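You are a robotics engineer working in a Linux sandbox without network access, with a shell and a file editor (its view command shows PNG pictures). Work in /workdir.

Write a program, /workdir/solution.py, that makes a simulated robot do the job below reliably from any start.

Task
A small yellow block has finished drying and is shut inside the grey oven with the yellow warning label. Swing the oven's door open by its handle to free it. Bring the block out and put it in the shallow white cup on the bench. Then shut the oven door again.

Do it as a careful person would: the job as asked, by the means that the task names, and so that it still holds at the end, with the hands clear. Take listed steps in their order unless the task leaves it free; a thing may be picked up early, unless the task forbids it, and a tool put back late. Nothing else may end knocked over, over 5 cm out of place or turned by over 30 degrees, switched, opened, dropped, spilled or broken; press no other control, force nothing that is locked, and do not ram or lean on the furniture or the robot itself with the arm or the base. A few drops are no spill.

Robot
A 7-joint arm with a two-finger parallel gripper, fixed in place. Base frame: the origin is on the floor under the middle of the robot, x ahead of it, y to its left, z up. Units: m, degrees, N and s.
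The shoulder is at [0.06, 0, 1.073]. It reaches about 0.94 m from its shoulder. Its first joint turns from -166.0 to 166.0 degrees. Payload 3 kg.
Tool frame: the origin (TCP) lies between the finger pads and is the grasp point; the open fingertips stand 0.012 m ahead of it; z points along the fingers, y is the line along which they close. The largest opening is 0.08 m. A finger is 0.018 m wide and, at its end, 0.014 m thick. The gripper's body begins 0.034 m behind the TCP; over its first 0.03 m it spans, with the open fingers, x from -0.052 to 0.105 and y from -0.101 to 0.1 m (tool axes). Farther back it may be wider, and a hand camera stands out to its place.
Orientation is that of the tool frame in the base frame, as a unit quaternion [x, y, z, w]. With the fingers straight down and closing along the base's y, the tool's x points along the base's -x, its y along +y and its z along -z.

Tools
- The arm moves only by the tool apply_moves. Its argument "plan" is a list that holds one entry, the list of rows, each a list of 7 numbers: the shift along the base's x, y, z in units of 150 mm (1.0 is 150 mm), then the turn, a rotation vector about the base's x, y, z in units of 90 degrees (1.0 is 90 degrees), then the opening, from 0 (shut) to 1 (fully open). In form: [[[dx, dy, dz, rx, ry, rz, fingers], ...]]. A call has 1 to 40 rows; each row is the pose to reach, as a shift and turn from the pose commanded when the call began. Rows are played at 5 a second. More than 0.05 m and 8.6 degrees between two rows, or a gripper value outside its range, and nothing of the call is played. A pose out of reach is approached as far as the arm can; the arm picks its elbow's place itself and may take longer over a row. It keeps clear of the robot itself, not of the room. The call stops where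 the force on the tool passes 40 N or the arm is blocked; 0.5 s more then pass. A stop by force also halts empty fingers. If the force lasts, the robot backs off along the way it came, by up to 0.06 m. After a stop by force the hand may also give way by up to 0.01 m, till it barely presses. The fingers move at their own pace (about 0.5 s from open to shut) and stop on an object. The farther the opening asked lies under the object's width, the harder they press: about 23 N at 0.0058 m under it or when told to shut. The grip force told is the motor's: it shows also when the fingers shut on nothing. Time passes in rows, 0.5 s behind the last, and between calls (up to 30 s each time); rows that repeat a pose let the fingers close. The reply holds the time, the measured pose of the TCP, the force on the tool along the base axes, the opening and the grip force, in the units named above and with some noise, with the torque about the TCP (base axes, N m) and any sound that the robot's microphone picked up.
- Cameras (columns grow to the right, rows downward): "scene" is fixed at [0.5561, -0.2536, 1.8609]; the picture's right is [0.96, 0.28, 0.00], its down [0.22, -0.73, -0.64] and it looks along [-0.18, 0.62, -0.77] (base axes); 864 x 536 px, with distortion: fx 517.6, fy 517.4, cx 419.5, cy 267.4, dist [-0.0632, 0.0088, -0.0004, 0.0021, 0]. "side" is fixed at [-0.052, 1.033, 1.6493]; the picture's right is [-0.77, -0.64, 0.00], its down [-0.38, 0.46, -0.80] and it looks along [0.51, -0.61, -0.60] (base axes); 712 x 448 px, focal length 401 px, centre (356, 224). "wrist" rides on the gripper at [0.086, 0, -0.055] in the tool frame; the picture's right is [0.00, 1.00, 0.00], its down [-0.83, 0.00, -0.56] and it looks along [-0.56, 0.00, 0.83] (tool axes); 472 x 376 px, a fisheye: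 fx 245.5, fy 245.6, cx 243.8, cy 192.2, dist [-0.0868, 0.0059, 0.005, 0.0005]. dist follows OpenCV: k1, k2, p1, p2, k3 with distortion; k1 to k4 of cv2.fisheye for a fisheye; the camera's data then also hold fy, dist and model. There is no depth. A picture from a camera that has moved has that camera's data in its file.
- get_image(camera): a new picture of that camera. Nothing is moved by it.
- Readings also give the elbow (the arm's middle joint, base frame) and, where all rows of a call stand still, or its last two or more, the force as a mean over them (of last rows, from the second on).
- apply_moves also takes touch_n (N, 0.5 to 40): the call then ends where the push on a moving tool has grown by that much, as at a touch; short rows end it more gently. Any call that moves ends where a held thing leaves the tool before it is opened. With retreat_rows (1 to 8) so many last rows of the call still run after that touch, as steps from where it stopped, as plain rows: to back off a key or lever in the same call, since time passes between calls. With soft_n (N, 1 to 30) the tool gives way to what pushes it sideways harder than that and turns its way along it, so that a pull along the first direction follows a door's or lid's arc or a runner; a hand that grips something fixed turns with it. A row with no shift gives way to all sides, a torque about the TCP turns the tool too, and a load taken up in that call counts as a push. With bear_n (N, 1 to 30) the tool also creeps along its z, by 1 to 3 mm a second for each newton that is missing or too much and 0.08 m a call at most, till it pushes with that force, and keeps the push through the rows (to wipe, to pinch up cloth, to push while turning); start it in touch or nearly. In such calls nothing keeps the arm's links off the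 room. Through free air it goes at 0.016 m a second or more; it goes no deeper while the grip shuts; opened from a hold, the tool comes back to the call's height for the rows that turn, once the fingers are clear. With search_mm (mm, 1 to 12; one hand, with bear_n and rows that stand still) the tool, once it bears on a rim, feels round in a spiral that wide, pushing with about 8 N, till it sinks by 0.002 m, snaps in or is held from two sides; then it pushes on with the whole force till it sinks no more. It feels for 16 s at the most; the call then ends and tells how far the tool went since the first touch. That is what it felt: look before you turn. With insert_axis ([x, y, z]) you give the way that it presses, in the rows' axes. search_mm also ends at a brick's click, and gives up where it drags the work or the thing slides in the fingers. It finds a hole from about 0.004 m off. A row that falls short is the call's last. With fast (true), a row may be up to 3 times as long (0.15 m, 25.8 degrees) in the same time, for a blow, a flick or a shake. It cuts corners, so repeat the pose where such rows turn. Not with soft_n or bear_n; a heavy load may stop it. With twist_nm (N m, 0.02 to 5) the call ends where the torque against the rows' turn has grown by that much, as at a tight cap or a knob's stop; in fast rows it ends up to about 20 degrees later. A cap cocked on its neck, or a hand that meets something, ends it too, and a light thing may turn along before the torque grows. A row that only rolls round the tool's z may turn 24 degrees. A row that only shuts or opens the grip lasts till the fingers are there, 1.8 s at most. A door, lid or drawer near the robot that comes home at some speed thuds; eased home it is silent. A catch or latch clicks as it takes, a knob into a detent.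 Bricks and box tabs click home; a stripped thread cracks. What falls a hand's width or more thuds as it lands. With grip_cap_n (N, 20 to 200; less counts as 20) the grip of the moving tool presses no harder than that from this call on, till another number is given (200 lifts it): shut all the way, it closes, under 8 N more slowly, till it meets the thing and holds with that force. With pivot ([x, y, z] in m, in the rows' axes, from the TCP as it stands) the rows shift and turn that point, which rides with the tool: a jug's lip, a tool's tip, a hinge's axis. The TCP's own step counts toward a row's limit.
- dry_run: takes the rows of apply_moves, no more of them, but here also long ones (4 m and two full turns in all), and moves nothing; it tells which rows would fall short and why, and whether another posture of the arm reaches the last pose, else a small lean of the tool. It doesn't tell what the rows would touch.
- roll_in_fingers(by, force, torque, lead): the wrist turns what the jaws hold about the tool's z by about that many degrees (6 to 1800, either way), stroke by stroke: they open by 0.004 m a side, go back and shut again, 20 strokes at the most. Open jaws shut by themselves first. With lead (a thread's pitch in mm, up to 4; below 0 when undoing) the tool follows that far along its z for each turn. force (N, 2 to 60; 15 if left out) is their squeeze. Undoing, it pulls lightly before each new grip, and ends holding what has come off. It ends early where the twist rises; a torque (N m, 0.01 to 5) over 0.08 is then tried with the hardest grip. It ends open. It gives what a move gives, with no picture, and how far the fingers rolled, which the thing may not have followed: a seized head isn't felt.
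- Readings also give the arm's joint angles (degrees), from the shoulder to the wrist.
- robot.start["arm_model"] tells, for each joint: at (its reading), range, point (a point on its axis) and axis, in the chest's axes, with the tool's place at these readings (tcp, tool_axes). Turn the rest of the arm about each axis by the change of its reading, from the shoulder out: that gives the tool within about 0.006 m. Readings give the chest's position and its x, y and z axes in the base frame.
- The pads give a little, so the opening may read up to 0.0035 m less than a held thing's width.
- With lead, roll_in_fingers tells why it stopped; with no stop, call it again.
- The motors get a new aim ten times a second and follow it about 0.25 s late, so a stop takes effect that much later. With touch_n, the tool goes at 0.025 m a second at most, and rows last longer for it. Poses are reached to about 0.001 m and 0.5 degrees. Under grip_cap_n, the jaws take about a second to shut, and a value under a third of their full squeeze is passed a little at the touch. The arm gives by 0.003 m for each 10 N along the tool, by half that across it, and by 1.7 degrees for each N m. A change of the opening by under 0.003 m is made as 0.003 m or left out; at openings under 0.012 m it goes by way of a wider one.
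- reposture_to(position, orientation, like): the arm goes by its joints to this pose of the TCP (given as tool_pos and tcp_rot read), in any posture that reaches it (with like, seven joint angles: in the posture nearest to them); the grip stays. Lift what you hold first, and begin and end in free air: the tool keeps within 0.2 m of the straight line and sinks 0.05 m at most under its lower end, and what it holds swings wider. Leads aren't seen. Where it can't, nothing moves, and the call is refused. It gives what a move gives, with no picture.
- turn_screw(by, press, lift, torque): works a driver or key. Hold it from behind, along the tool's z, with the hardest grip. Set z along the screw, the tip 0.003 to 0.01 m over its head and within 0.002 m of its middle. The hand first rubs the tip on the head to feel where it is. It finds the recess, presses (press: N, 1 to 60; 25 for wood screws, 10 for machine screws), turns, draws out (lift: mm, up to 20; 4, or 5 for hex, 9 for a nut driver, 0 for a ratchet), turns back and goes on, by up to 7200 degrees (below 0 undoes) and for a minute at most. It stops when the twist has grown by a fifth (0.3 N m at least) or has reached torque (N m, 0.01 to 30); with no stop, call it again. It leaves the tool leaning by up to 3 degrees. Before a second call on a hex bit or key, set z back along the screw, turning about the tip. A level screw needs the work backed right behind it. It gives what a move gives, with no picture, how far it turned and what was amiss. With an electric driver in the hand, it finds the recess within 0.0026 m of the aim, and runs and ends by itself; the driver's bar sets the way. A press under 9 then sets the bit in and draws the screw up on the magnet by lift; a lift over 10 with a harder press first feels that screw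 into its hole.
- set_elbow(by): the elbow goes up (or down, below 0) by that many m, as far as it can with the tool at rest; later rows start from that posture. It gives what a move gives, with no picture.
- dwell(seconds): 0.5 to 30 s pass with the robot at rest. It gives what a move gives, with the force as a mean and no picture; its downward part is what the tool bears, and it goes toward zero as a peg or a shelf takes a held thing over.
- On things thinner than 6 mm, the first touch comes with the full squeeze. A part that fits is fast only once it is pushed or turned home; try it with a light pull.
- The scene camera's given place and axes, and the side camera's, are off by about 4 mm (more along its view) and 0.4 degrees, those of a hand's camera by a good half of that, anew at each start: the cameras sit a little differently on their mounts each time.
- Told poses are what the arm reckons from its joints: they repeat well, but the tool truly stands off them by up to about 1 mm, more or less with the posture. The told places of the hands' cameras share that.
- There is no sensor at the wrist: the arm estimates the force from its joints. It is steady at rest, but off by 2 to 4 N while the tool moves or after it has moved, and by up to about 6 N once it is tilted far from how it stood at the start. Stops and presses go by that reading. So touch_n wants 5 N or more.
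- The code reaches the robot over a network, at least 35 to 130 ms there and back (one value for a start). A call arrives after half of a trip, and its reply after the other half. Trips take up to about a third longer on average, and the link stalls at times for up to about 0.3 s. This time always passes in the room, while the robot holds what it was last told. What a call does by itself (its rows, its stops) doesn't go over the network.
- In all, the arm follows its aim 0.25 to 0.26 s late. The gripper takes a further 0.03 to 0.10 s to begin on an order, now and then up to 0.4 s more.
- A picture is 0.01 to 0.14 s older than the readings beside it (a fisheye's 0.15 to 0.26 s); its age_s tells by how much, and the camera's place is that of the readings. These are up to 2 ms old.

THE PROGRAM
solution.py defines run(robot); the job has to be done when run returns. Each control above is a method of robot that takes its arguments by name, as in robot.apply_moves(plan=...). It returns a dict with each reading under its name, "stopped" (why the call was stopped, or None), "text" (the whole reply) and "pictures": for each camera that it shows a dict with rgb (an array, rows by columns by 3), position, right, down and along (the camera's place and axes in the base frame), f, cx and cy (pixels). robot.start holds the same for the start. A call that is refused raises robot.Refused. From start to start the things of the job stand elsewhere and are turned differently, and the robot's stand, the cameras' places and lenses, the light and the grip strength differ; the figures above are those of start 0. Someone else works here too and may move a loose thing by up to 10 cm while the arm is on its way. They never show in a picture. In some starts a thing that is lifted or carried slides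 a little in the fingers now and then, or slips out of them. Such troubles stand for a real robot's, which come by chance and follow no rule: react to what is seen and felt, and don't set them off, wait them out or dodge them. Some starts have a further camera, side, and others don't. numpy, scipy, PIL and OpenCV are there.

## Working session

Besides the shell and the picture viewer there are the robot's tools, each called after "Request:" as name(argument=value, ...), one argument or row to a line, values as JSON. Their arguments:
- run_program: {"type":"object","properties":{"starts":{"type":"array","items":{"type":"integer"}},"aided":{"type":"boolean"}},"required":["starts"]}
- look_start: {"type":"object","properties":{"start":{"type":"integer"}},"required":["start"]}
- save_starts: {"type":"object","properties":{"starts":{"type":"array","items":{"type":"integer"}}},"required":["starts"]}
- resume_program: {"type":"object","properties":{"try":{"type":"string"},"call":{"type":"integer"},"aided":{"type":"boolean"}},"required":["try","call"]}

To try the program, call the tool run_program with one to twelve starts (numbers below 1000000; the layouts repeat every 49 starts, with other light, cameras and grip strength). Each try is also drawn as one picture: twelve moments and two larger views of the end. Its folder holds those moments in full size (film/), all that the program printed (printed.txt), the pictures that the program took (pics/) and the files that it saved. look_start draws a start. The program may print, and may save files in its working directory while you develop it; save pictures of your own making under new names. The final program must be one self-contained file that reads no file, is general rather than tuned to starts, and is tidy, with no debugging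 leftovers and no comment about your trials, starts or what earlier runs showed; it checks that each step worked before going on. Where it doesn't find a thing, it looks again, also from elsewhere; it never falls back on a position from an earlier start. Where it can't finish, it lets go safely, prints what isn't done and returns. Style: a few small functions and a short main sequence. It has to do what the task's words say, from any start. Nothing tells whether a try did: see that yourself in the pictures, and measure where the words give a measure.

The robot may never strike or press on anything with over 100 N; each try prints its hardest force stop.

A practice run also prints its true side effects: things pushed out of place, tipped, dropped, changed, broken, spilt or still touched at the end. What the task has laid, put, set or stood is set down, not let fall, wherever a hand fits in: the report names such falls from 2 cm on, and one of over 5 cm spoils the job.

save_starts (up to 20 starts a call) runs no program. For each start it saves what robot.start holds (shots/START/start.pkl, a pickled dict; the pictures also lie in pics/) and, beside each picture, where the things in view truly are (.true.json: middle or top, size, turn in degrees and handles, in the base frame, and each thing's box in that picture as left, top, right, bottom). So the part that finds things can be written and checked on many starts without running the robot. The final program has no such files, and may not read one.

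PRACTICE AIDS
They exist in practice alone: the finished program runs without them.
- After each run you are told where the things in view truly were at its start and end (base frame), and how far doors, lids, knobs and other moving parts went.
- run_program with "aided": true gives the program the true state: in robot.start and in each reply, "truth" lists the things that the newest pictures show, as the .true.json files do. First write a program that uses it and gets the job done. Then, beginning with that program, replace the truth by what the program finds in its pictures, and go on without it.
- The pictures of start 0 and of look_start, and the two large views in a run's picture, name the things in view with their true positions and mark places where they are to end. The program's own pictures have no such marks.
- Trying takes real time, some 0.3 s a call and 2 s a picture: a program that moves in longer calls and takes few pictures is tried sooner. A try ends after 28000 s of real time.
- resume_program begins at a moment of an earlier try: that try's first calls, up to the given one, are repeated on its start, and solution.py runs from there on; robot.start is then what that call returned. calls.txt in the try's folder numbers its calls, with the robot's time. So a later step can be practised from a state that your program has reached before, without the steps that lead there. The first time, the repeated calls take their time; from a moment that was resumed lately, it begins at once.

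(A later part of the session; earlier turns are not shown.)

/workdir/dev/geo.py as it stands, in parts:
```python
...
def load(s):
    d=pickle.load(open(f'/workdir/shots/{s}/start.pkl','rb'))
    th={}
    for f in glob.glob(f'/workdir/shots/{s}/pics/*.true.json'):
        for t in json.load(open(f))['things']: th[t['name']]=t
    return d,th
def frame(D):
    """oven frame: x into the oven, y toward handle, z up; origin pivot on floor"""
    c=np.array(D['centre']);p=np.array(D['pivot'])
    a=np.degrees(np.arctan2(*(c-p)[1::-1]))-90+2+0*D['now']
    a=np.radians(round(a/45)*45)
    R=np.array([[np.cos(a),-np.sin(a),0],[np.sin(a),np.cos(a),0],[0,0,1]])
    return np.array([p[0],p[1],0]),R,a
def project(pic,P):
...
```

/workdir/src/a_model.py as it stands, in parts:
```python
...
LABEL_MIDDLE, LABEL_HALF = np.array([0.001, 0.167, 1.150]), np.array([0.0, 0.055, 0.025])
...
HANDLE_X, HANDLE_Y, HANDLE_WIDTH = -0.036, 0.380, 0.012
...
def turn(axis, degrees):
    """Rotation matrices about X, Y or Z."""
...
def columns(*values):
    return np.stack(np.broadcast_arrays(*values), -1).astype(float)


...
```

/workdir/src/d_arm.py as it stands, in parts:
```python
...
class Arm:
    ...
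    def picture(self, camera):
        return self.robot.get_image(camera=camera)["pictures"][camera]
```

```bash
cd /workdir; cat dev/geo.py dev/ov.py dev/pl.py dev/tile.py dev/f2.py; cat shots/0/pics/*wrist*.true.json | head -80; ls shots/0 shots/0/pics; ls runs
```

```text
import pickle,json,glob,numpy as np,cv2
def load(s):
    d=pickle.load(open(f'/workdir/shots/{s}/start.pkl','rb'))
    th={}
    for f in glob.glob(f'/workdir/shots/{s}/pics/*.true.json'):
        for t in json.load(open(f))['things']: th[t['name']]=t
    return d,th
def frame(D):
    """oven frame: x into the oven, y toward handle, z up; origin pivot on floor"""
    c=np.array(D['centre']);p=np.array(D['pivot'])
    a=np.degrees(np.arctan2(*(c-p)[1::-1]))-90+2+0*D['now']
    a=np.radians(round(a/45)*45)
    R=np.array([[np.cos(a),-np.sin(a),0],[np.sin(a),np.cos(a),0],[0,0,1]])
    return np.array([p[0],p[1],0]),R,a
def project(pic,P):
    P=np.asarray(P,float)
    Rc=np.array([pic['right'],pic['down'],pic['along']])
    q=(P-pic['position'])@Rc.T
    k=pic.get('dist');
    if pic.get('model')=='fisheye':
        r=np.hypot(q[...,0],q[...,1]);t=np.arctan2(r,q[...,2]);t2=t*t
        s=t*(1+t2*(k[0]+t2*(k[1]+t2*(k[2]+t2*k[3]))))/np.maximum(r,1e-9)
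        x,y=q[...,0]*s,q[...,1]*s
    else:
        x,y=q[...,0]/q[...,2],q[...,1]/q[...,2]
        if k is not None:
            r2=x*x+y*y;g=1+r2*(k[0]+r2*(k[1]+r2*k[4]))
            x,y=x*g+2*k[2]*x*y+k[3]*(r2+2*x*x),y*g+k[2]*(r2+2*y*y)+2*k[3]*x*y
    return np.stack([pic['f']*x+pic['cx'],pic.get('fy',pic['f'])*y+pic['cy']],-1)
def warp(pic,o,ex,ey,nx,ny):
    I,J=np.meshgrid(np.arange(nx),np.arange(ny))
    P=o+I[...,None]*ex+J[...,None]*ey
    uv=project(pic,P).astype(np.float32)
    return cv2.remap(pic['rgb'],uv[...,0],uv[...,1],cv2.INTER_CUBIC)
from geo import *
import itertools
def rd(f):
    p=json.load(open(f[:-4]+'.json'));p={k:(np.array(v) if isinstance(v,list) else v) for k,v in p.items()};p['rgb']=cv2.imread(f)[:,:,::-1].copy();return p
def canvas(p,k,gam=.7):
    im=cv2.resize(p['rgb'][:,:,::-1],None,fx=k,fy=k,interpolation=cv2.INTER_CUBIC)
    return (255*(im/255.)**gam).astype(np.uint8)
def poly(im,p,P,k,col=(0,255,0)):
    P=np.asarray(P);ok=(P-p['position'])@p['along']>.02
    uv=(project(p,P)+.5)*k-.5
    for i in range(len(P)-1):
        if ok[i] and ok[i+1] and np.abs(uv[i:i+2]).max()<5000: cv2.line(im,tuple((uv[i]*16).astype(int)),tuple((uv[i+1]*16).astype(int)),col,1,cv2.LINE_AA,4)
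def box(im,p,lo,hi,o,R,k,col=(0,255,0)):
    C=[np.array(c) for c in itertools.product(*zip(lo,hi))]
    for a,b in itertools.combinations(C,2):
        if (a!=b).sum()==1: poly(im,p,o+np.linspace(a,b,30)@R.T,k,col)
def ring(im,p,c,r,k,col=(0,0,255)):
    t=np.linspace(0,2*np.pi,60);poly(im,p,np.array(c)+r*np.c_[np.cos(t),np.sin(t),0*t],k,col)
def ray(p,uv):
    from scipy.optimize import least_squares
    Rc=np.array([p['right'],p['down'],p['along']])
    f=lambda a:project(p,p['position']+np.r_[a,1]@Rc)-uv
    d=np.r_[least_squares(f,[0,0]).x,1]@Rc;return d/np.linalg.norm(d)
def tri(obs):
    A=np.zeros((3,3));b=np.zeros(3)
    for p,uv in obs:
        d=ray(p,np.array(uv,float));M=np.eye(3)-np.outer(d,d);A+=M;b+=M@p['position']
    return np.linalg.solve(A,b)
import sys,time
from geo import load,frame
exec(''.join(open('/workdir/src/'+f).read() for f in ('a_model.py','b_plan.py')))
np.set_printoptions(precision=3,suppress=True,linewidth=180)
def setup(s):
    d,th=load(s);o,R,a=frame(th['drying oven door']);m=Model(np.array([.06,0,1.073]));m.oven=np.array([o[0],o[1],np.degrees(a)])
    if 'glue cup' in th: m.cup=m.from_base(np.array(th['glue cup']['top']))
    return m,np.array(d['joint angles'])
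def report(m,p):
    tr=m.follow(p.joints[None],p.path[None]);c=m.clearance(tr,p.path[None,:,DOOR_ANGLE],p.path[None,:,GAP])[0]
    g=[c[:,m.balls.room==r].min()*1000 for r in (.010,.005,.002)]
    return 'cost %.2f clr %.0f %.0f %.0f lim %.0f step %.0f'%(p.cost,*g,np.minimum(tr-JOINT_RANGE[0],JOINT_RANGE[1]-tr).min(),np.abs(np.diff(tr[0],axis=0,prepend=tr[0,:1])).max())
if __name__=='__main__':
    seen=set()
    for s in range(49):
        m,q=setup(s);key=tuple(m.oven.round(2))
        if key in seen: continue
        seen.add(key);t=time.time()
        try: p=plan(m,door_task(0,(80,100)),q);print(s,m.from_base(m.shoulder)[:2],report(m,p),p.numbers.round(2),p.joints.round(),'%.1fs'%(time.time()-t),flush=True)
        except Trouble as e: print(s,e)
import sys,cv2,numpy as np
out,cols,w=sys.argv[1],int(sys.argv[2]),int(sys.argv[3]);ims=[]
for f in sys.argv[4:]:
    im=cv2.imread(f);im=cv2.resize(im,(w,int(w*im.shape[0]/im.shape[1])),interpolation=cv2.INTER_CUBIC if w>im.shape[1] else cv2.INTER_AREA)
    cv2.putText(im,'/'.join(f.split('/')[-3::2])[:-4],(4,14),0,.45,(0,255,0));ims.append(im)
h=max(i.shape[0] for i in ims);ims=[np.pad(i,((0,h-i.shape[0]),(0,0),(0,0))) for i in ims]
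while len(ims)%cols: ims.append(ims[0]*0)
cv2.imwrite(out,np.vstack([np.hstack(ims[i:i+cols]) for i in range(0,len(ims),cols)]))
from pl import *
import pickle
exec(open('e7.py').read())
D=pickle.load(open('blocks.pkl','rb'))
for s in (29,1,11,12,37,32,5,19,25):
    m,q=setup(s);m.door=100.;card=np.array([-.174,-.32,.802]);over=card+[-.085,0,0]
    for t in (slide_task(m,card+[.02,0,.002],over+[.02,0,.002]),pinch_task(m,over,0),rake_task(m,*D[s][:2])):
        if t.name=='rake': g=np.linspace(0,CARD,5);m.balls=cover([card_points(f,u) for f in g for u in g if {f,u}&{0,CARD}])
        try: p=plan(m,t,q,rounds=24,tries=2);q=p.joints;print(s,t.name,report(m,p),p.numbers,p.joints.round(),flush=True)
        except Trouble as e: print(s,e)
{"time_s": 0.0, "things": [{"name": "drying oven door", "centre": [0.613, 0.545, 1.073], "handles": [[0.464, 0.634, 1.14]], "moves": "turns", "axis": [0.0, 0.0, 1.0], "pivot": [0.758, 0.39, 0.915], "now": 0.0, "shut_open": [0.0, 110.0], "box": [212, 224, 373, 347]}, {"name": "glue cup", "top": [0.385, 0.721, 0.804], "size": [0.063, 0.063], "yaw": -179.0}]}shots/0:
pics
start.pkl

shots/0/pics:
000_scene.json
000_scene.png
000_scene.true.json
000_side.json
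000_side.png
000_side.true.json
000_wrist.json
000_wrist.png
000_wrist.true.json
004_start0
005_start0
006_start0
007_start50
008_start1
008_start2
008_start3
009_start10
009_start11
009_start12
009_start13
009_start14
009_start15
009_start4
009_start5
009_start6
009_start7
009_start8
009_start9
010_start16
010_start17
010_start18
010_start19
010_start20
010_start21
010_start22
010_start23
010_start24
010_start25
010_start26
010_start27
011_start28
011_start29
011_start30
011_start31
011_start32
011_start33
011_start34
011_start35
011_start36
011_start37
011_start38
011_start39
012_start40
012_start41
012_start42
012_start43
012_start44
012_start45
012_start46
012_start47
012_start48
012_start54
012_start55
013_start43
014_start43
015_start2
016_start13
017_start37
018_start37
019_start37
```

View /workdir/start0/pics/000_scene.png

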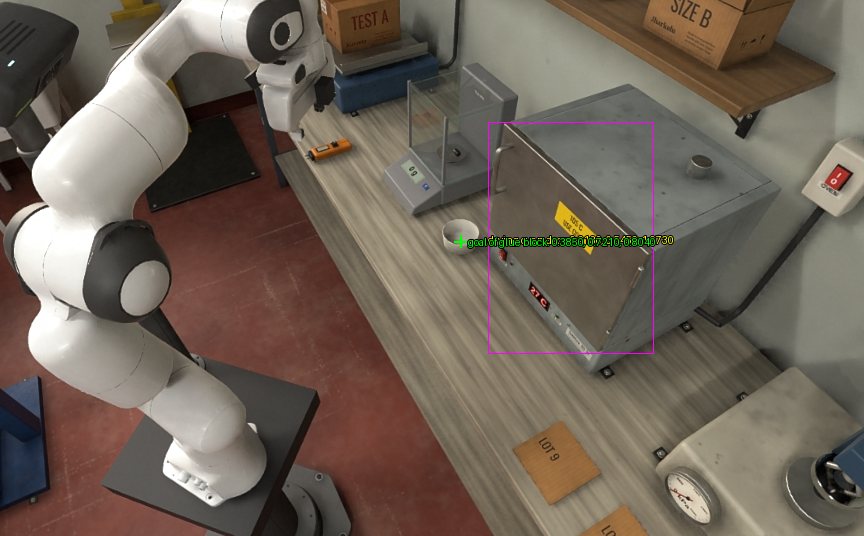

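```bash
cd /workdir; ls runs/011_start37/pics; python3 dev/tile.py dev/t.png 4 472 runs/011_start37/pics/*.png runs/010_start18/pics/*wrist.png 2>&1 | tail -1
```

```text
000_scene.json
000_scene.png
000_side.json
000_side.png
000_wrist.json
000_wrist.png
005_wrist.json
005_wrist.png
010_wrist.json
010_wrist.png
015_wrist.json
015_wrist.png
021_wrist.json
021_wrist.png
033_wrist.json
033_wrist.png
040_wrist.json
040_wrist.png
041_scene.json
041_scene.png
042_side.json
042_side.png
```

View /workdir/dev/t.png

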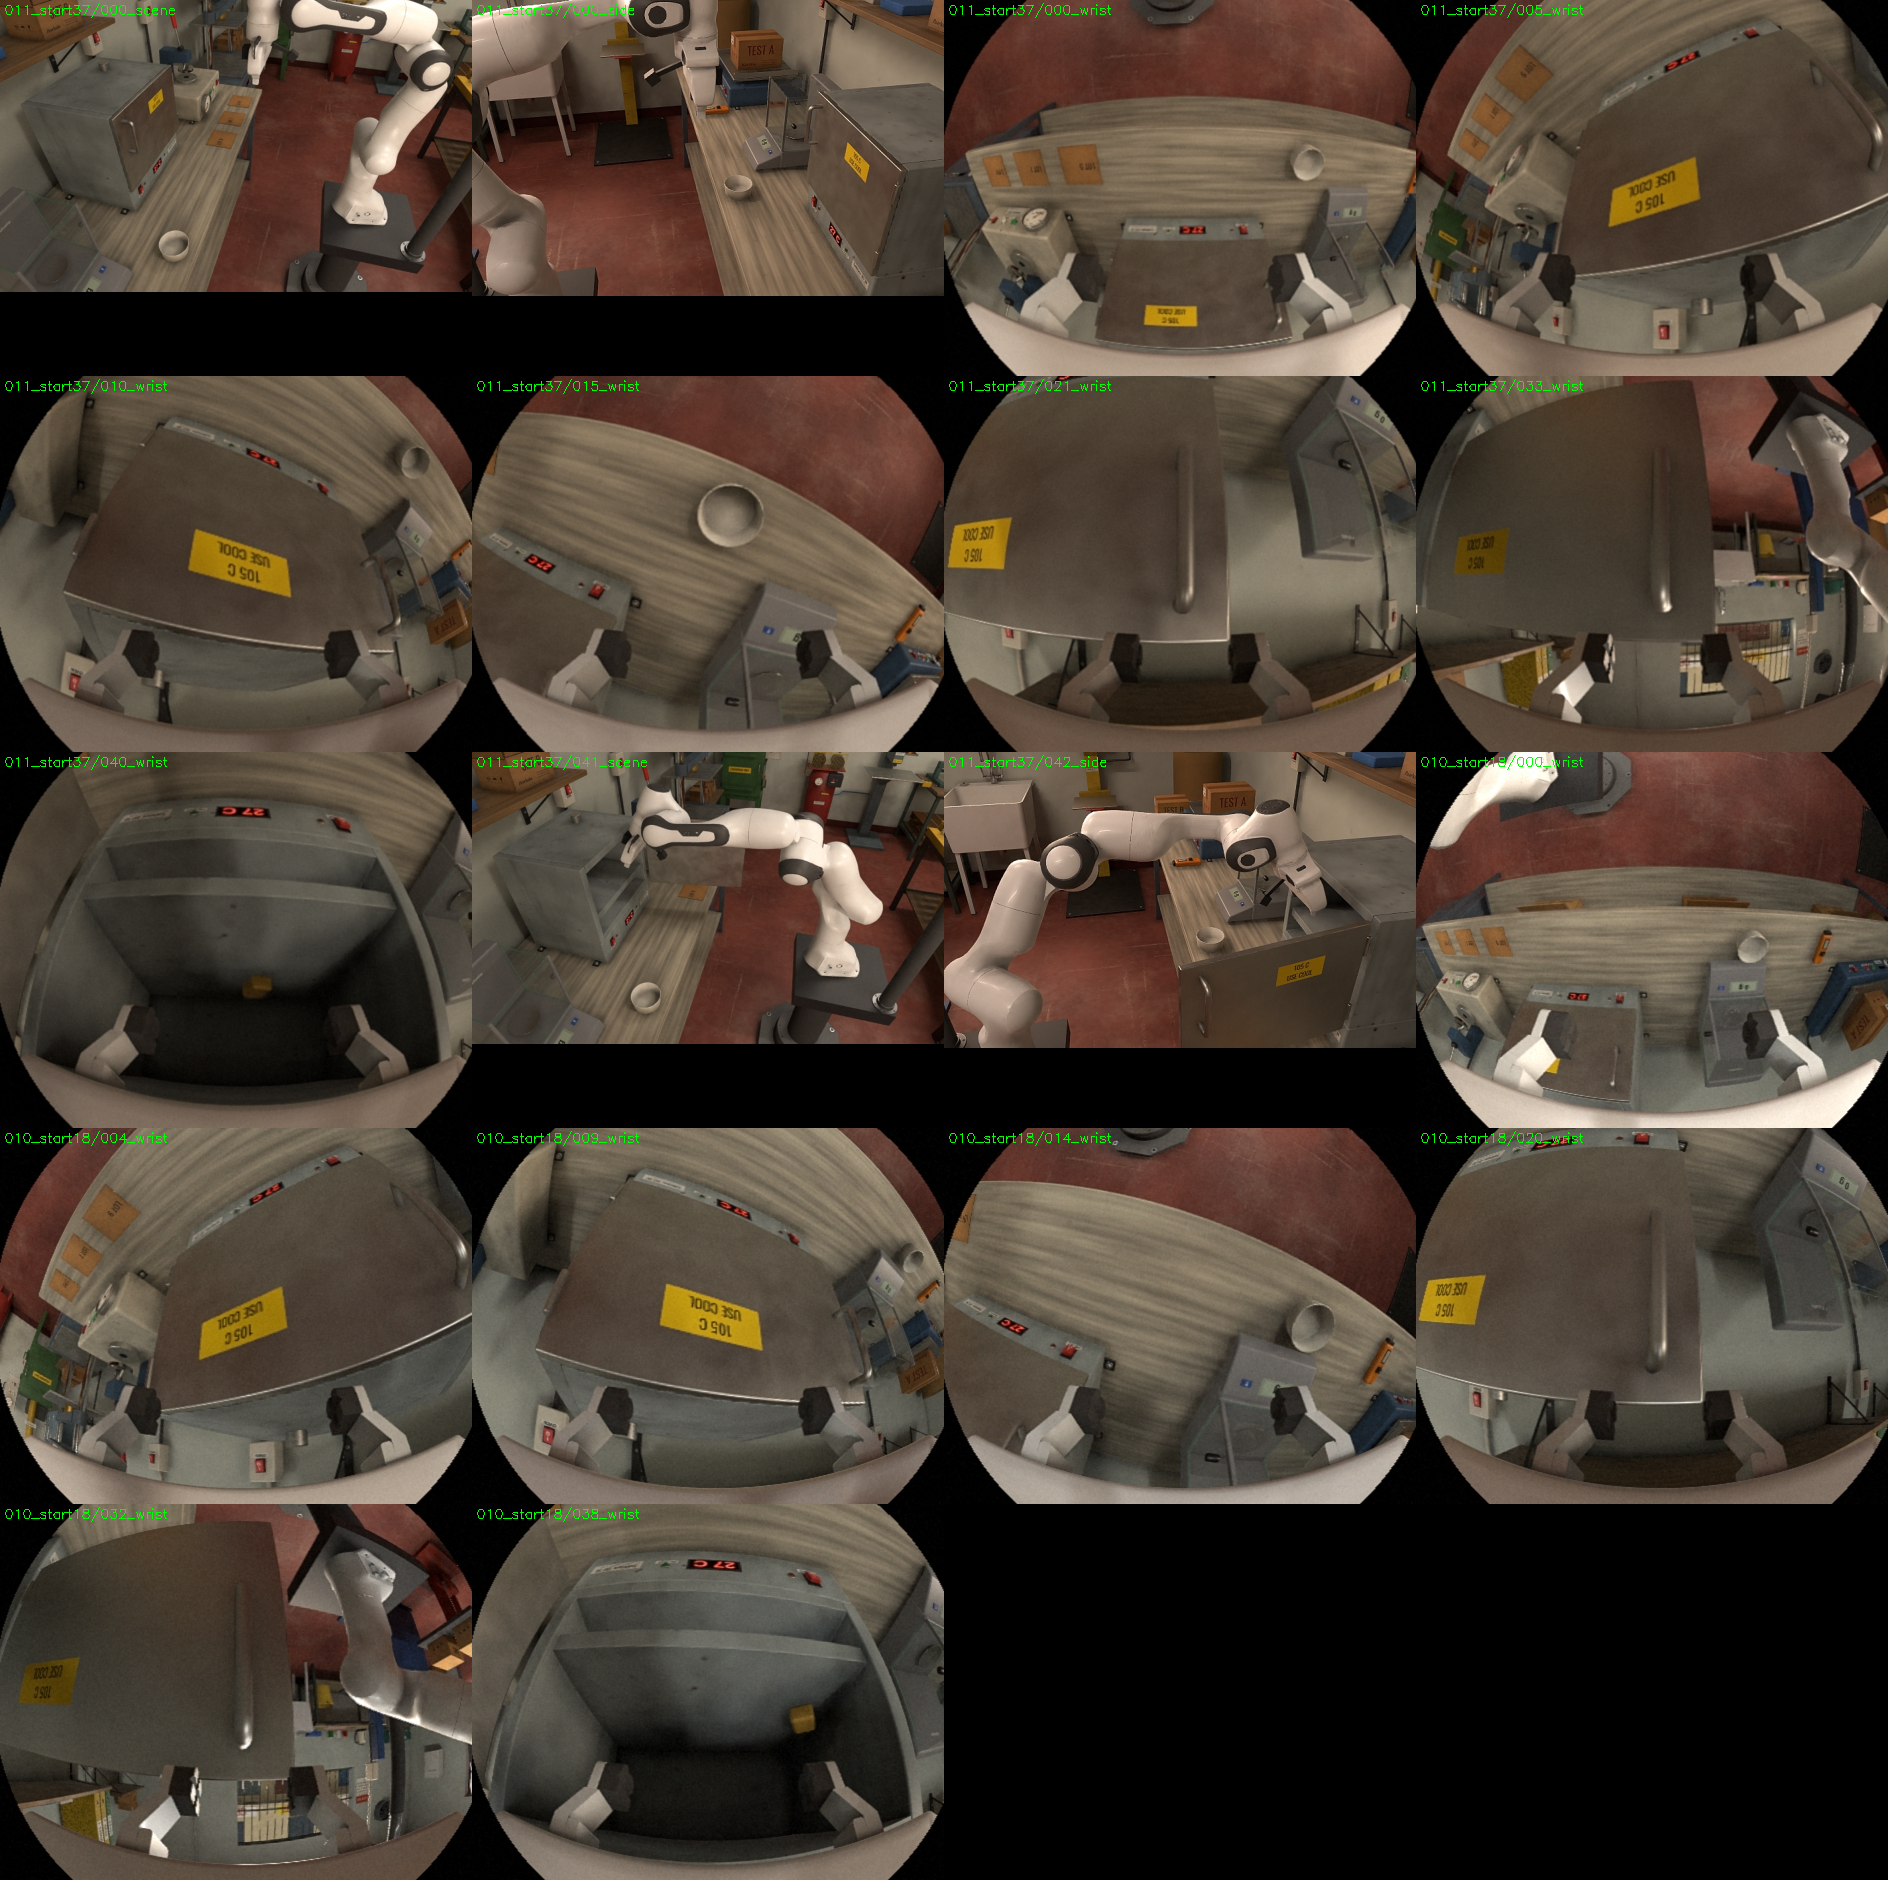

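```bash
cd /workdir/dev; cat > ds.py <<'E'
import pickle,glob,numpy as np
from geo import load,frame,project
def logs():
    R={}
    for d in sorted(glob.glob('/workdir/runs/0[01][01289]_start*')):
        n=int(d.split('/')[-1][:3]); s=int(d.split('start')[1])
        if not 8<=n<=12 or s==6: continue
        L=pickle.load(open(d+'/log.pkl','rb'))
        pics=[(k['camera'],o['pictures'][k['camera']],{t['name']:t for t in o['truth']},o['truth']) for nme,k,o,_ in L if nme=='get_image']
        R[s]=(L[0][2],pics)
    return R
if __name__=='__main__':
    R=logs();print(len(R));pickle.dump(R,open('survey.pkl','wb'))
    for s in list(R)[:3]:
        for c,p,t,_ in R[s][1]: print(s,c,list(t),t.get('drying oven door',{}).get('now'))
    print(R[1][1][0][2]['drying oven door'], R[1][1][5][2].get('glue block'))
E
python3 ds.py; ls -la survey.pkl
cat > c1.py <<'E'
import cv2
from ds import *
R=pickle.load(open('survey.pkl','rb'))
np.set_printoptions(precision=2,suppress=True,linewidth=200)
def hsv(p,P):
    uv=project(p,P);ok=((P-p['position'])@p['along']>.03)&(uv[:,0]>2)&(uv[:,1]>2)&(uv[:,0]<p['rgb'].shape[1]-3)&(uv[:,1]<p['rgb'].shape[0]-3)
    if not ok.all(): return None
    u=uv.round().astype(int);c=np.median(p['rgb'][u[:,1],u[:,0]],0).astype(np.float32)
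    return cv2.cvtColor(c[None,None],cv2.COLOR_RGB2HSV)[0,0]
A={}
for s,(st,pics) in R.items():
    o,Rm,a=frame(load(s)[1]['drying oven door'])
    for i,(c,p,t,al) in enumerate(pics):
        if i<2: A.setdefault('label',[]).append(hsv(p,o+np.array([[0,.167+y,1.15+z] for y in(-.048,.048) for z in(-.018,0,.018)])@Rm.T))
        if i<3: A.setdefault('bench',[]).append(hsv(p,o+np.array([[-.1+x,.1+y,.8] for x in(-.04,0,.04) for y in(-.018,0,.018)])@Rm.T))
        if i==5 and 'glue block' in t: A.setdefault('block',[]).append(hsv(p,np.array(t['glue block']['centre'])+np.array([[x,y,.008] for x in(-.005,.005) for y in(-.005,.005)])))
        if i==0:
            A.setdefault('card',[]).append(hsv(p,o+np.array([[-.174+x,-.12+y,.804] for x in(-.04,0,.04) for y in(-.04,0,.04)])@Rm.T))
for k,v in A.items():
    v=np.array([x for x in v if x is not None]);print(k,len(v));print(np.percentile(v,[0,5,50,95,100],axis=0).T)
E
python3 c1.py
```

```text
49
1 wrist ['drying oven door', 'glue cup', 'small made-up carton front flap', 'drying oven power switch', 'small made-up carton'] 0.0
1 wrist ['drying oven door', 'glue cup', 'small made-up carton front flap'] 0.0
1 wrist ['drying oven door', 'glue cup', 'sample balance tare button', 'sample balance side door', 'drying oven power switch', 'balance pan'] 0.0
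1 wrist ['drying oven door', 'glue cup', 'drying oven power switch', 'sample balance side door'] 0.0
1 wrist ['drying oven door', 'glue cup'] 99.9
1 wrist ['drying oven door', 'glue block', 'glue cup', 'drying oven power switch'] 99.9
1 scene ['drying oven door', 'glue block', 'glue cup', 'drying oven power switch'] 99.9
1 side ['drying oven door', 'glue block', 'glue cup', 'drying oven power switch'] 99.9
2 wrist ['drying oven door', 'glue cup', 'small made-up carton front flap', 'small made-up carton', 'drying oven power switch'] 0.0
2 wrist ['drying oven door', 'glue cup', 'small made-up carton front flap'] 0.0
2 wrist ['drying oven door', 'glue cup', 'sample balance tare button', 'sample balance side door', 'drying oven power switch', 'balance pan'] 0.0
2 wrist ['drying oven door', 'glue cup', 'drying oven power switch', 'sample balance side door'] 0.0
2 wrist ['drying oven door', 'glue cup'] 100.0
2 wrist ['drying oven door', 'glue block', 'glue cup', 'drying oven power switch'] 100.0
2 scene ['drying oven door', 'glue block', 'glue cup', 'drying oven power switch'] 100.0
2 side ['drying oven door', 'glue block', 'glue cup', 'drying oven power switch'] 100.0
3 wrist ['drying oven door', 'glue cup', 'small made-up carton front flap', 'small made-up carton', 'drying oven power switch'] 0.0
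3 wrist ['drying oven door', 'glue cup', 'small made-up carton front flap'] 0.0
3 wrist ['drying oven door', 'glue cup', 'sample balance side door', 'sample balance tare button', 'drying oven power switch', 'balance pan'] 0.0
3 wrist ['drying oven door', 'glue cup', 'drying oven power switch', 'sample balance side door'] 0.0
3 wrist ['drying oven door', 'glue cup'] 100.0
3 wrist ['drying oven door', 'glue block', 'glue cup', 'drying oven power switch'] 100.0
3 scene ['drying oven door', 'glue block', 'glue cup', 'drying oven power switch'] 100.0
3 side ['drying oven door', 'glue block', 'glue cup', 'drying oven power switch'] 100.0
{'name': 'drying oven door', 'centre': [0.869, 0.152, 1.073], 'handles': [[0.826, 0.32, 1.14]], 'moves': 'turns', 'axis': [0.0, 0.0, 1.0], 'pivot': [0.862, -0.06, 0.915], 'now': 0.0, 'shut_open': [0.0, 110.0]} {'name': 'glue block', 'centre': [1.051, 0.001, 1.032], 'size': [0.05, 0.035, 0.025], 'yaw': -85.0, 'tilt': 0, 'foot_top_z': [1.02, 1.045]}
-rw-r--r-- 1 agent agent 413245739 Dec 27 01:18 survey.pkl
label 98
[[ 37.88  40.97  44.11  46.72  57.91]
 [  0.65   0.72   0.82   0.89   0.93]
 [ 99.   108.12 139.25 183.47 216.  ]]
bench 98
[[ 26.67  30.    36.6   43.48 136.36]
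 [  0.09   0.21   0.27   0.34   0.37]
 [ 83.    92.7  109.   133.6  147.  ]]
card 49
[[ 26.09  26.27  29.12  31.41  37.02]
 [  0.21   0.55   0.6    0.64   0.66]
 [ 91.   103.2  121.   154.   167.  ]]
block 49
[[ 32.41  34.53  36.85  40.32  49.48]
 [  0.63   0.7    0.76   0.83   0.85]
 [ 12.    27.6   89.   134.9  144.5 ]]
```

```bash
cd /workdir; cat > src/c_see.py <<'E'
# ---------------------------------------------------------------- seeing

LABEL_COLOUR, BLOCK_COLOUR = (34, 65, 0.52), (28, 60, 0.50)  # least and most hue, least saturation
CARD_COLOUR = (20, 42, 0.44)
SIGNS = np.array(list(itertools.product((-1, 1), repeat=3)))


def unit(vectors):
    return vectors / np.linalg.norm(vectors, axis=-1, keepdims=True)


def placed(points, frame):
    """Points of a frame, given by its x, y and yaw, in the frame in which that one stands."""
    return points @ turn(Z, frame[2]).T + np.r_[frame[:2], 0]


class View:
    """A picture, with its camera's place and axes reckoned in the given frame."""

    def __init__(self, picture, frame):
        heading = turn(Z, frame[2])
        self.rgb = np.asarray(picture["rgb"], np.float32)
        self.eye = (picture["position"] - np.r_[frame[:2], 0]) @ heading
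        self.axes = np.array([picture["right"], picture["down"], picture["along"]]) @ heading
        self.focal = np.array([picture["f"], picture.get("fy", picture["f"])])
        self.centre = np.array([picture["cx"], picture["cy"]])
        self.fisheye = picture.get("model") == "fisheye"
        self.lens = np.array(picture.get("dist", np.zeros(5)), float)

    def bent(self, flat):
        """What the lens makes of the points of a pinhole picture."""
        k, (x, y) = self.lens, np.moveaxis(flat, -1, 0)
        square = x * x + y * y + 1e-12
        if self.fisheye:
            angle = np.arctan(np.sqrt(square))
            return flat * (angle * np.polyval([*k[::-1], 1], angle ** 2) / np.sqrt(square))[..., None]
        return (flat * np.polyval([k[4], k[1], k[0], 1], square)[..., None] + columns(
            2 * k[2] * x * y + k[3] * (square + 2 * x * x), k[2] * (square + 2 * y * y) + 2 * k[3] * x * y))

    def sample(self, image, points):
        """The image's values at a grid of points, and zero where they are out of sight."""
        local = (points - self.eye) @ self.axes.T
        pixels = self.bent(local[..., :2] / np.maximum(local[..., 2:], 1e-6)) * self.focal + self.centre
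        pixels[unit(local)[..., 2] < 0.5] = -9
        return cv2.remap(image, pixels.astype(np.float32), None, cv2.INTER_LINEAR)

    def rays(self, pixels):
        bent = (pixels - self.centre) / self.focal
        flat = bent
        for _ in range(40):
            flat = flat + bent - self.bent(flat)
        return unit(np.c_[flat, np.ones(len(flat))] @ self.axes)

    def patches(self, colour):
        """The patches of a colour."""
        fine = cv2.resize(cv2.GaussianBlur(self.rgb, (0, 0), 0.7), None, fx=3, fy=3)
        hue, saturation, value = cv2.split(cv2.cvtColor(fine, cv2.COLOR_RGB2HSV))
        mask = (hue > colour[0]) & (hue < colour[1]) & (saturation > colour[2]) & (value > 8)
        mask = cv2.morphologyEx(mask.astype(np.uint8), cv2.MORPH_OPEN, np.ones((5, 5)))
        outlines = cv2.findContours(mask, cv2.RETR_EXTERNAL, cv2.CHAIN_APPROX_NONE)[0]
        return [Patch(self, self.rays((outline[::2, 0] - 1) / 3)) for outline in outlines
                if cv2.contourArea(outline) > 400]


class Patch:
    """A patch of colour, known by the planes through the camera that touch its outline."""

    def __init__(self, view, rays):
        self.view, self.eye, self.sight = view, view.eye, unit(rays.mean(0))
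        across = np.linalg.svd(self.sight[None])[2][1:]
        outward = turn(Z, np.arange(0, 360, 10))[:, :2, X] @ across
        extent = (rays @ outward.T / (rays @ self.sight)[:, None]).max(0)
        self.planes = unit(outward - extent[:, None] * self.sight)

    def place(self, height):
        """Where the patch lies, if it lies at that height."""
        return self.eye + self.sight * max((height - self.eye[Z]) / self.sight[Z], 0)

    def misfit(self, corners, rounding=0.0):
        """By how many pixels a body with these corners stands out over the outline on each side."""
        offsets = corners - self.eye
        distance = np.linalg.norm(offsets, axis=-1, keepdims=True)
        return ((offsets @ self.planes.T + rounding) / distance).max(-2) * self.view.focal[0]


def fit(patches, corners, guess, rounding=0.0):
    """The x, y and yaw at which a body best fills the patches, and the mean misfit there."""
    def misfits(frame):
        return np.concatenate([patch.misfit(placed(corners, frame), rounding) for patch in patches])
    found = least_squares(misfits, guess, x_scale=[0.001, 0.001, 1], loss="soft_l1", f_scale=0.5, max_nfev=30)
    return found.x, np.abs(found.fun).mean()
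E
cd dev; cat > lib.py <<'E'
import sys,time,pickle
from geo import load,frame
exec(''.join(open('/workdir/src/'+f).read() for f in ('a_model.py','b_plan.py','c_see.py')))
np.set_printoptions(precision=3,suppress=True,linewidth=180)
def oven(s):
    o,R,a=frame(load(s)[1]['drying oven door']);return np.array([o[0],o[1],np.degrees(a)])
E
cat > c2.py <<'E'
from lib import *
R=pickle.load(open('survey.pkl','rb'))
P={}
for s,(st,pics) in R.items():
    ov=oven(s);ps=[]
    for i in (0,1,3):
        v=View(pics[i][1],ov);c=v.patches(LABEL_COLOUR)
        ps.append(max(c,key=lambda p:p.sight@unit(LABEL_MIDDLE-p.eye)))
    P[s]=ps
def corners(a): return np.array([a[0],a[1],a[2]])+SIGNS[:4]*np.array([0,a[3],a[4]])
r=least_squares(lambda a:np.concatenate([p.misfit(corners(a))+a[5] for ps in P.values() for p in ps[:2]]),[0,.167,1.15,.055,.025,0],x_scale=[.001]*5+[1],loss='soft_l1');print(r.x*[1000,1000,1000,1000,1000,1])
for n in (2,3):
  E=[]
  for s,ps in P.items():
    x,m=fit(ps[:n],corners(r.x),[0,0,0]);E.append([*(placed(np.array([HANDLE_X,HANDLE_Y,0]),x)-[HANDLE_X,HANDLE_Y,0])[:2]*1000,*x*[1000,1000,1],m])
  E=np.array(E);print(E.mean(0),E.std(0),np.abs(E).max(0),sep='\n')
E
python3 c2.py
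```

```text
[   0.965  158.593 1149.311   52.923   22.384    3.374]
[ 1.156  2.139 -7.281  1.467 -1.271  3.068]
[3.235 1.174 2.938 1.229 0.754 0.535]
[ 6.812  4.322 13.167  3.959  2.886  4.206]
[ 5.197  3.63  -7.327  2.956 -1.882  2.882]
[7.406 2.459 8.319 1.742 2.286 0.528]
[19.766  8.419 18.127  6.933  5.532  4.902]
```

```bash
cd /workdir/dev; cat > c3.py <<'E'
from lib import *
R=pickle.load(open('survey.pkl','rb'))
ims=[]
for s in (1,2,3,18,37,40):
    ov=oven(s);row=[]
    for i in (0,1,3):
        v=View(R[s][1][i][1],ov)
        yy,zz=np.meshgrid(.167-np.arange(-160,161)*.0005,1.15-np.arange(-100,101)*.0005)
        im=v.sample(v.rgb,columns(.001,yy,zz)).astype(np.uint8)[:,:,::-1].copy()
        cv2.rectangle(im,(50,50),(270,150),(0,255,0));row.append(im)
    ims.append(np.hstack(row))
cv2.imwrite('t.png',np.vstack(ims))
E
python3 c3.py
```

```text
(no output)
```

View /workdir/dev/t.png

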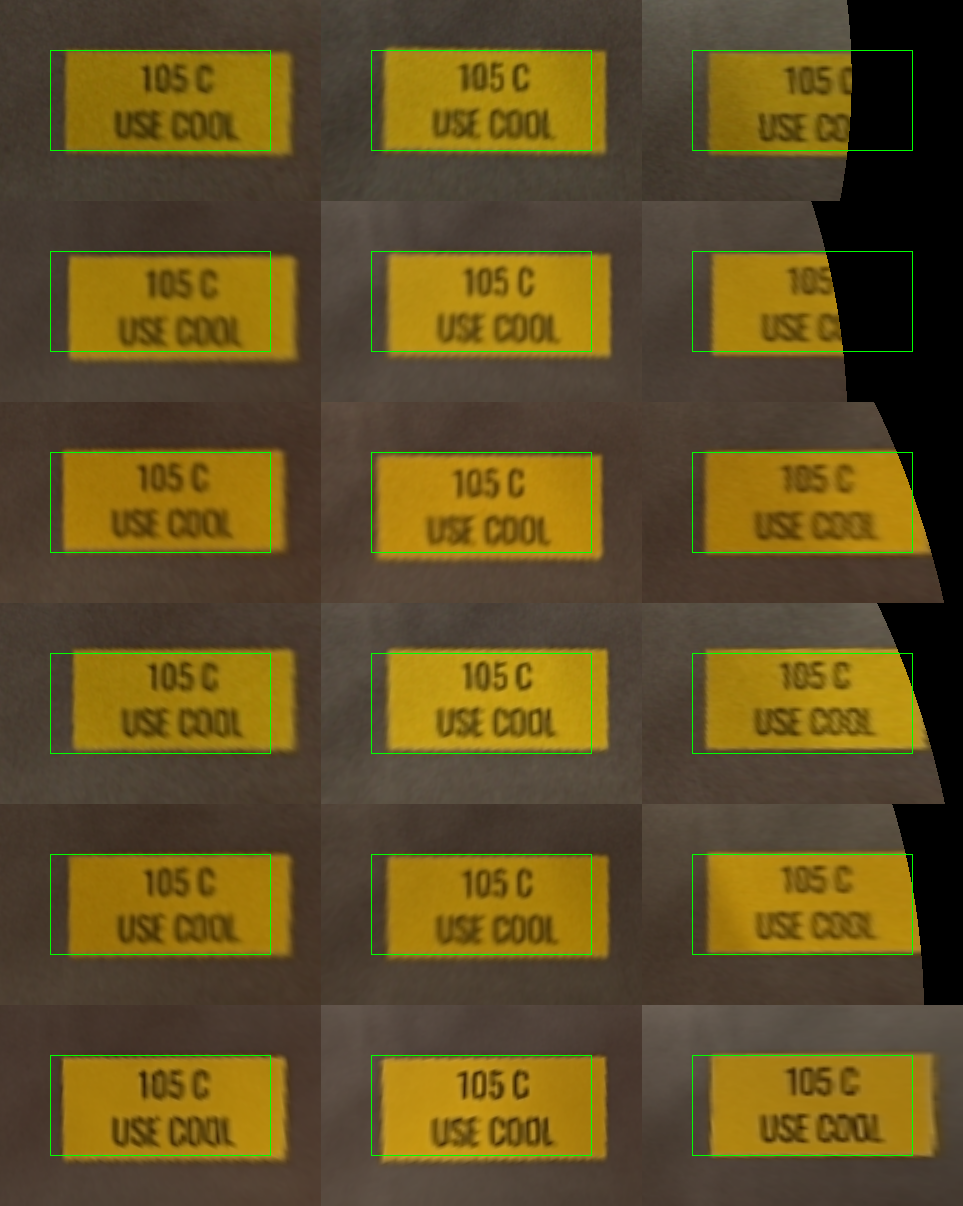

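```bash
cd /workdir/dev; cat >> c2.py <<'E'
pickle.dump({s:[(p.eye,p.sight,p.planes,p.view.focal,p.view.axes) for p in ps] for s,ps in P.items()},open('labelp.pkl','wb'))
E
sed -i 's/np.array(\[0,a\[3\],a\[4\]\])/np.array([0,.055,.025])/; s/for n in (2,3)/for n in (1,2)/' c2.py; python3 c2.py
```

```text
[   0.33   158.601 1149.316   55.      25.       0.842]
[ 6.619  1.76  -5.932  0.822 -1.889  0.655]
[4.192 2.039 3.154 2.026 0.848 0.32 ]
[17.004  7.241 12.96   6.552  3.684  1.564]
[ 1.149  0.418 -1.582  0.184 -0.411  1.132]
[2.567 1.466 2.191 1.407 0.501 0.441]
[9.359 3.2   6.699 3.321 1.545 2.146]
```

```bash
cd /workdir; python3 - <<'E'
s=open('src/c_see.py').read()
i=s.index('class Patch');s=s[:i]+'''class Patch:
    """A patch of colour, known by the rays to its outline."""

    def __init__(self, view, rays):
        self.view, self.rays, self.sight = view, rays, unit(rays.mean(0))
        self.across = np.linalg.svd(self.sight[None])[2][1:]
        self.outline = self.flat(rays)

    def flat(self, offsets):
        """Pixels in a picture that is taken straight toward the patch."""
        return self.view.focal[0] * offsets @ self.across.T / np.maximum(offsets @ self.sight, 1e-3)[:, None]

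    def place(self, height):
        """Where the patch lies, if it lies at that height."""
        return self.view.eye + self.sight * max((height - self.view.eye[Z]) / self.sight[Z], 0)

    def overhang(self, corners):
        """By how many pixels a body with these corners stands out over the patch on each side."""
        return (self.flat(corners - self.view.eye) @ COMPASS).max(0) - (self.outline @ COMPASS).max(0)

    def misfit(self, corners):
        """By how many pixels each point of the outline lies outside a body with these corners."""
        seen = self.flat(corners - self.view.eye)
        hull = seen[cv2.convexHull(seen.astype(np.float32), returnPoints=False)[:, 0]]
        outward = unit(np.roll(hull, -1, 0) - hull) @ [[0, -1], [1, 0]]
        return (self.outline @ outward.T - (hull * outward).sum(1)).max(1)
'''
s=s.replace('SIGNS = np','COMPASS = turn(Z, np.arange(0, 360, 15))[:, :2, X].T\nSIGNS = np')
open('src/c_see.py','w').write(s)
E
cd dev; cat > c2.py <<'E'
from lib import *
import copy
R=pickle.load(open('survey.pkl','rb'))
P={}
for s,(st,pics) in R.items():
    ov=oven(s);ps=[]
    for i in (0,1):
        v=View(pics[i][1],ov);c=v.patches(LABEL_COLOUR)
        ps.append(max(c,key=lambda p:p.sight@unit(LABEL_MIDDLE-p.view.eye)))
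    P[s]=ps
def corners(a): return np.array([a[0],a[1],a[2]])+SIGNS[:4]*np.array([0,.055,.025])
r=least_squares(lambda a:np.concatenate([p.misfit(corners(a))+a[3] for ps in P.values() for p in ps[:2]]),[0,.158,1.15,0],x_scale=[.001]*3+[1],loss='soft_l1');print(r.x*[1000,1000,1000,1])
C=corners(r.x)
def moved(p,a,Q):
    ax=p.view.axes;e=p.view.eye
    return e+Rotation.from_rotvec(a[3:6]@ax).apply(Q-e-a[:3]@ax)
for mode in ('plain','zg','cam'):
  E=[]
  for s,ps in P.items():
    if mode=='plain': f=lambda a:np.concatenate([p.misfit(placed(C,a)) for p in ps]);n=3;sc=[]
    if mode=='zg': f=lambda a:np.concatenate([p.misfit(placed(C,a)+[0,0,a[3]])+a[4] for p in ps]);n=5;sc=[.001,1]
    if mode=='cam': f=lambda a:np.r_[np.concatenate([p.misfit(moved(p,a[3:],placed(C,a)))+a[9] for p in ps]),a[3:9]/np.array([.0015]*3+[.003]*3)*1];n=10;sc=[.001]*6+[1]
    o=least_squares(f,np.zeros(n),x_scale=[.001,.001,1]+sc,loss='soft_l1',f_scale=.5);x=o.x[:3]
    E.append([*(placed(np.array([HANDLE_X,HANDLE_Y,0]),x)-[HANDLE_X,HANDLE_Y,0])[:2]*1000,*x*[1000,1000,1],np.abs(o.fun).mean(),o.x[-1]])
  E=np.array(E);print(mode,E.mean(0),E.std(0),np.abs(E).max(0),sep='\n')
E
python3 c2.py
```

```text
[   0.117  158.729 1149.542   -1.566]
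plain
[ 2.133  0.715 -2.311  0.327 -0.67   1.574 -0.67 ]
[2.055 1.588 2.267 1.577 0.358 0.382 0.358]
[6.745 3.98  6.64  3.769 1.406 2.383 1.406]
zg
[ 1.097  0.307 -0.885  0.132 -0.299  0.5   -1.556]
[1.659 1.422 1.355 1.512 0.354 0.305 0.556]
[4.88  3.051 3.418 2.996 1.102 1.587 2.601]
cam
[ 1.939  0.602 -1.641  0.295 -0.539  0.182 -1.409]
[1.978 1.378 1.815 1.47  0.507 0.022 0.221]
[5.991 3.875 5.612 4.037 1.747 0.232 1.815]
```

```bash
cd /workdir/dev; cat > c4.py <<'E'
from lib import *
R=pickle.load(open('survey.pkl','rb'))
src=open('c2.py').read()
def mk(kind,blur):
  def patches(self,colour):
    fine=cv2.resize(cv2.GaussianBlur(self.rgb,(0,0),blur),None,fx=3,fy=3,interpolation=cv2.INTER_CUBIC)
    hue,sat,val=cv2.split(cv2.cvtColor(np.clip(fine,0,255),cv2.COLOR_RGB2HSV))
    mask=(hue>colour[0])&(hue<colour[1])&(sat>colour[2])&(val>8)
    if kind=='chroma':
        ch=fine[...,1]-fine[...,2]
        k=np.ones((15,15));mask=cv2.dilate(mask.astype(np.uint8),np.ones((5,5)))&(ch>.5*(cv2.dilate(ch,k)+cv2.erode(ch,k)))
    if kind=='sat':
        ch=sat
        k=np.ones((15,15));mask=cv2.dilate(mask.astype(np.uint8),np.ones((5,5)))&(ch>.5*(cv2.dilate(ch,k)+cv2.erode(ch,k)))|cv2.erode(mask.astype(np.uint8),np.ones((11,11)))
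    if kind=='chroma': mask=cv2.morphologyEx(mask.astype(np.uint8),cv2.MORPH_CLOSE,np.ones((11,11)))
    o=cv2.findContours(mask.astype(np.uint8),cv2.RETR_EXTERNAL,cv2.CHAIN_APPROX_NONE)[0]
    return [Patch(self,self.rays((x[::2,0]-1)/3)) for x in o if cv2.contourArea(x)>9000]
  return patches
body=src[src.index('P={}'):].replace("('plain','zg','cam')","('zg','cam')")
for kind,blur in (('chroma',.5),('sat',.4)):
    View.patches=mk(kind,blur);print(kind);exec(body)
E
python3 c4.py
```

```text
chroma
[   0.099  158.853 1149.544   -0.048]
zg
[ 0.583  0.17  -0.507  0.074 -0.164  0.464 -0.037]
[1.529 1.404 1.26  1.509 0.317 0.313 0.466]
[3.975 2.908 2.98  2.86  0.905 1.564 1.069]
cam
[ 0.811  0.296 -0.73   0.159 -0.232  0.127  0.038]
[1.334 1.349 1.318 1.465 0.308 0.008 0.078]
[4.308 3.483 3.43  3.719 1.166 0.147 0.201]
sat
[  -0.006  158.792 1149.763   -1.246]
zg
[ 1.087  0.255 -0.878  0.08  -0.296  0.517 -1.265]
[1.515 1.429 1.252 1.513 0.312 0.304 0.48 ]
[4.369 3.135 3.471 2.917 0.991 1.628 2.254]
cam
[ 1.405  0.416 -1.298  0.177 -0.407  0.209 -1.038]
[1.611 1.35  1.368 1.442 0.367 0.022 0.136]
[4.566 3.598 4.033 3.643 1.17  0.281 1.321]
```

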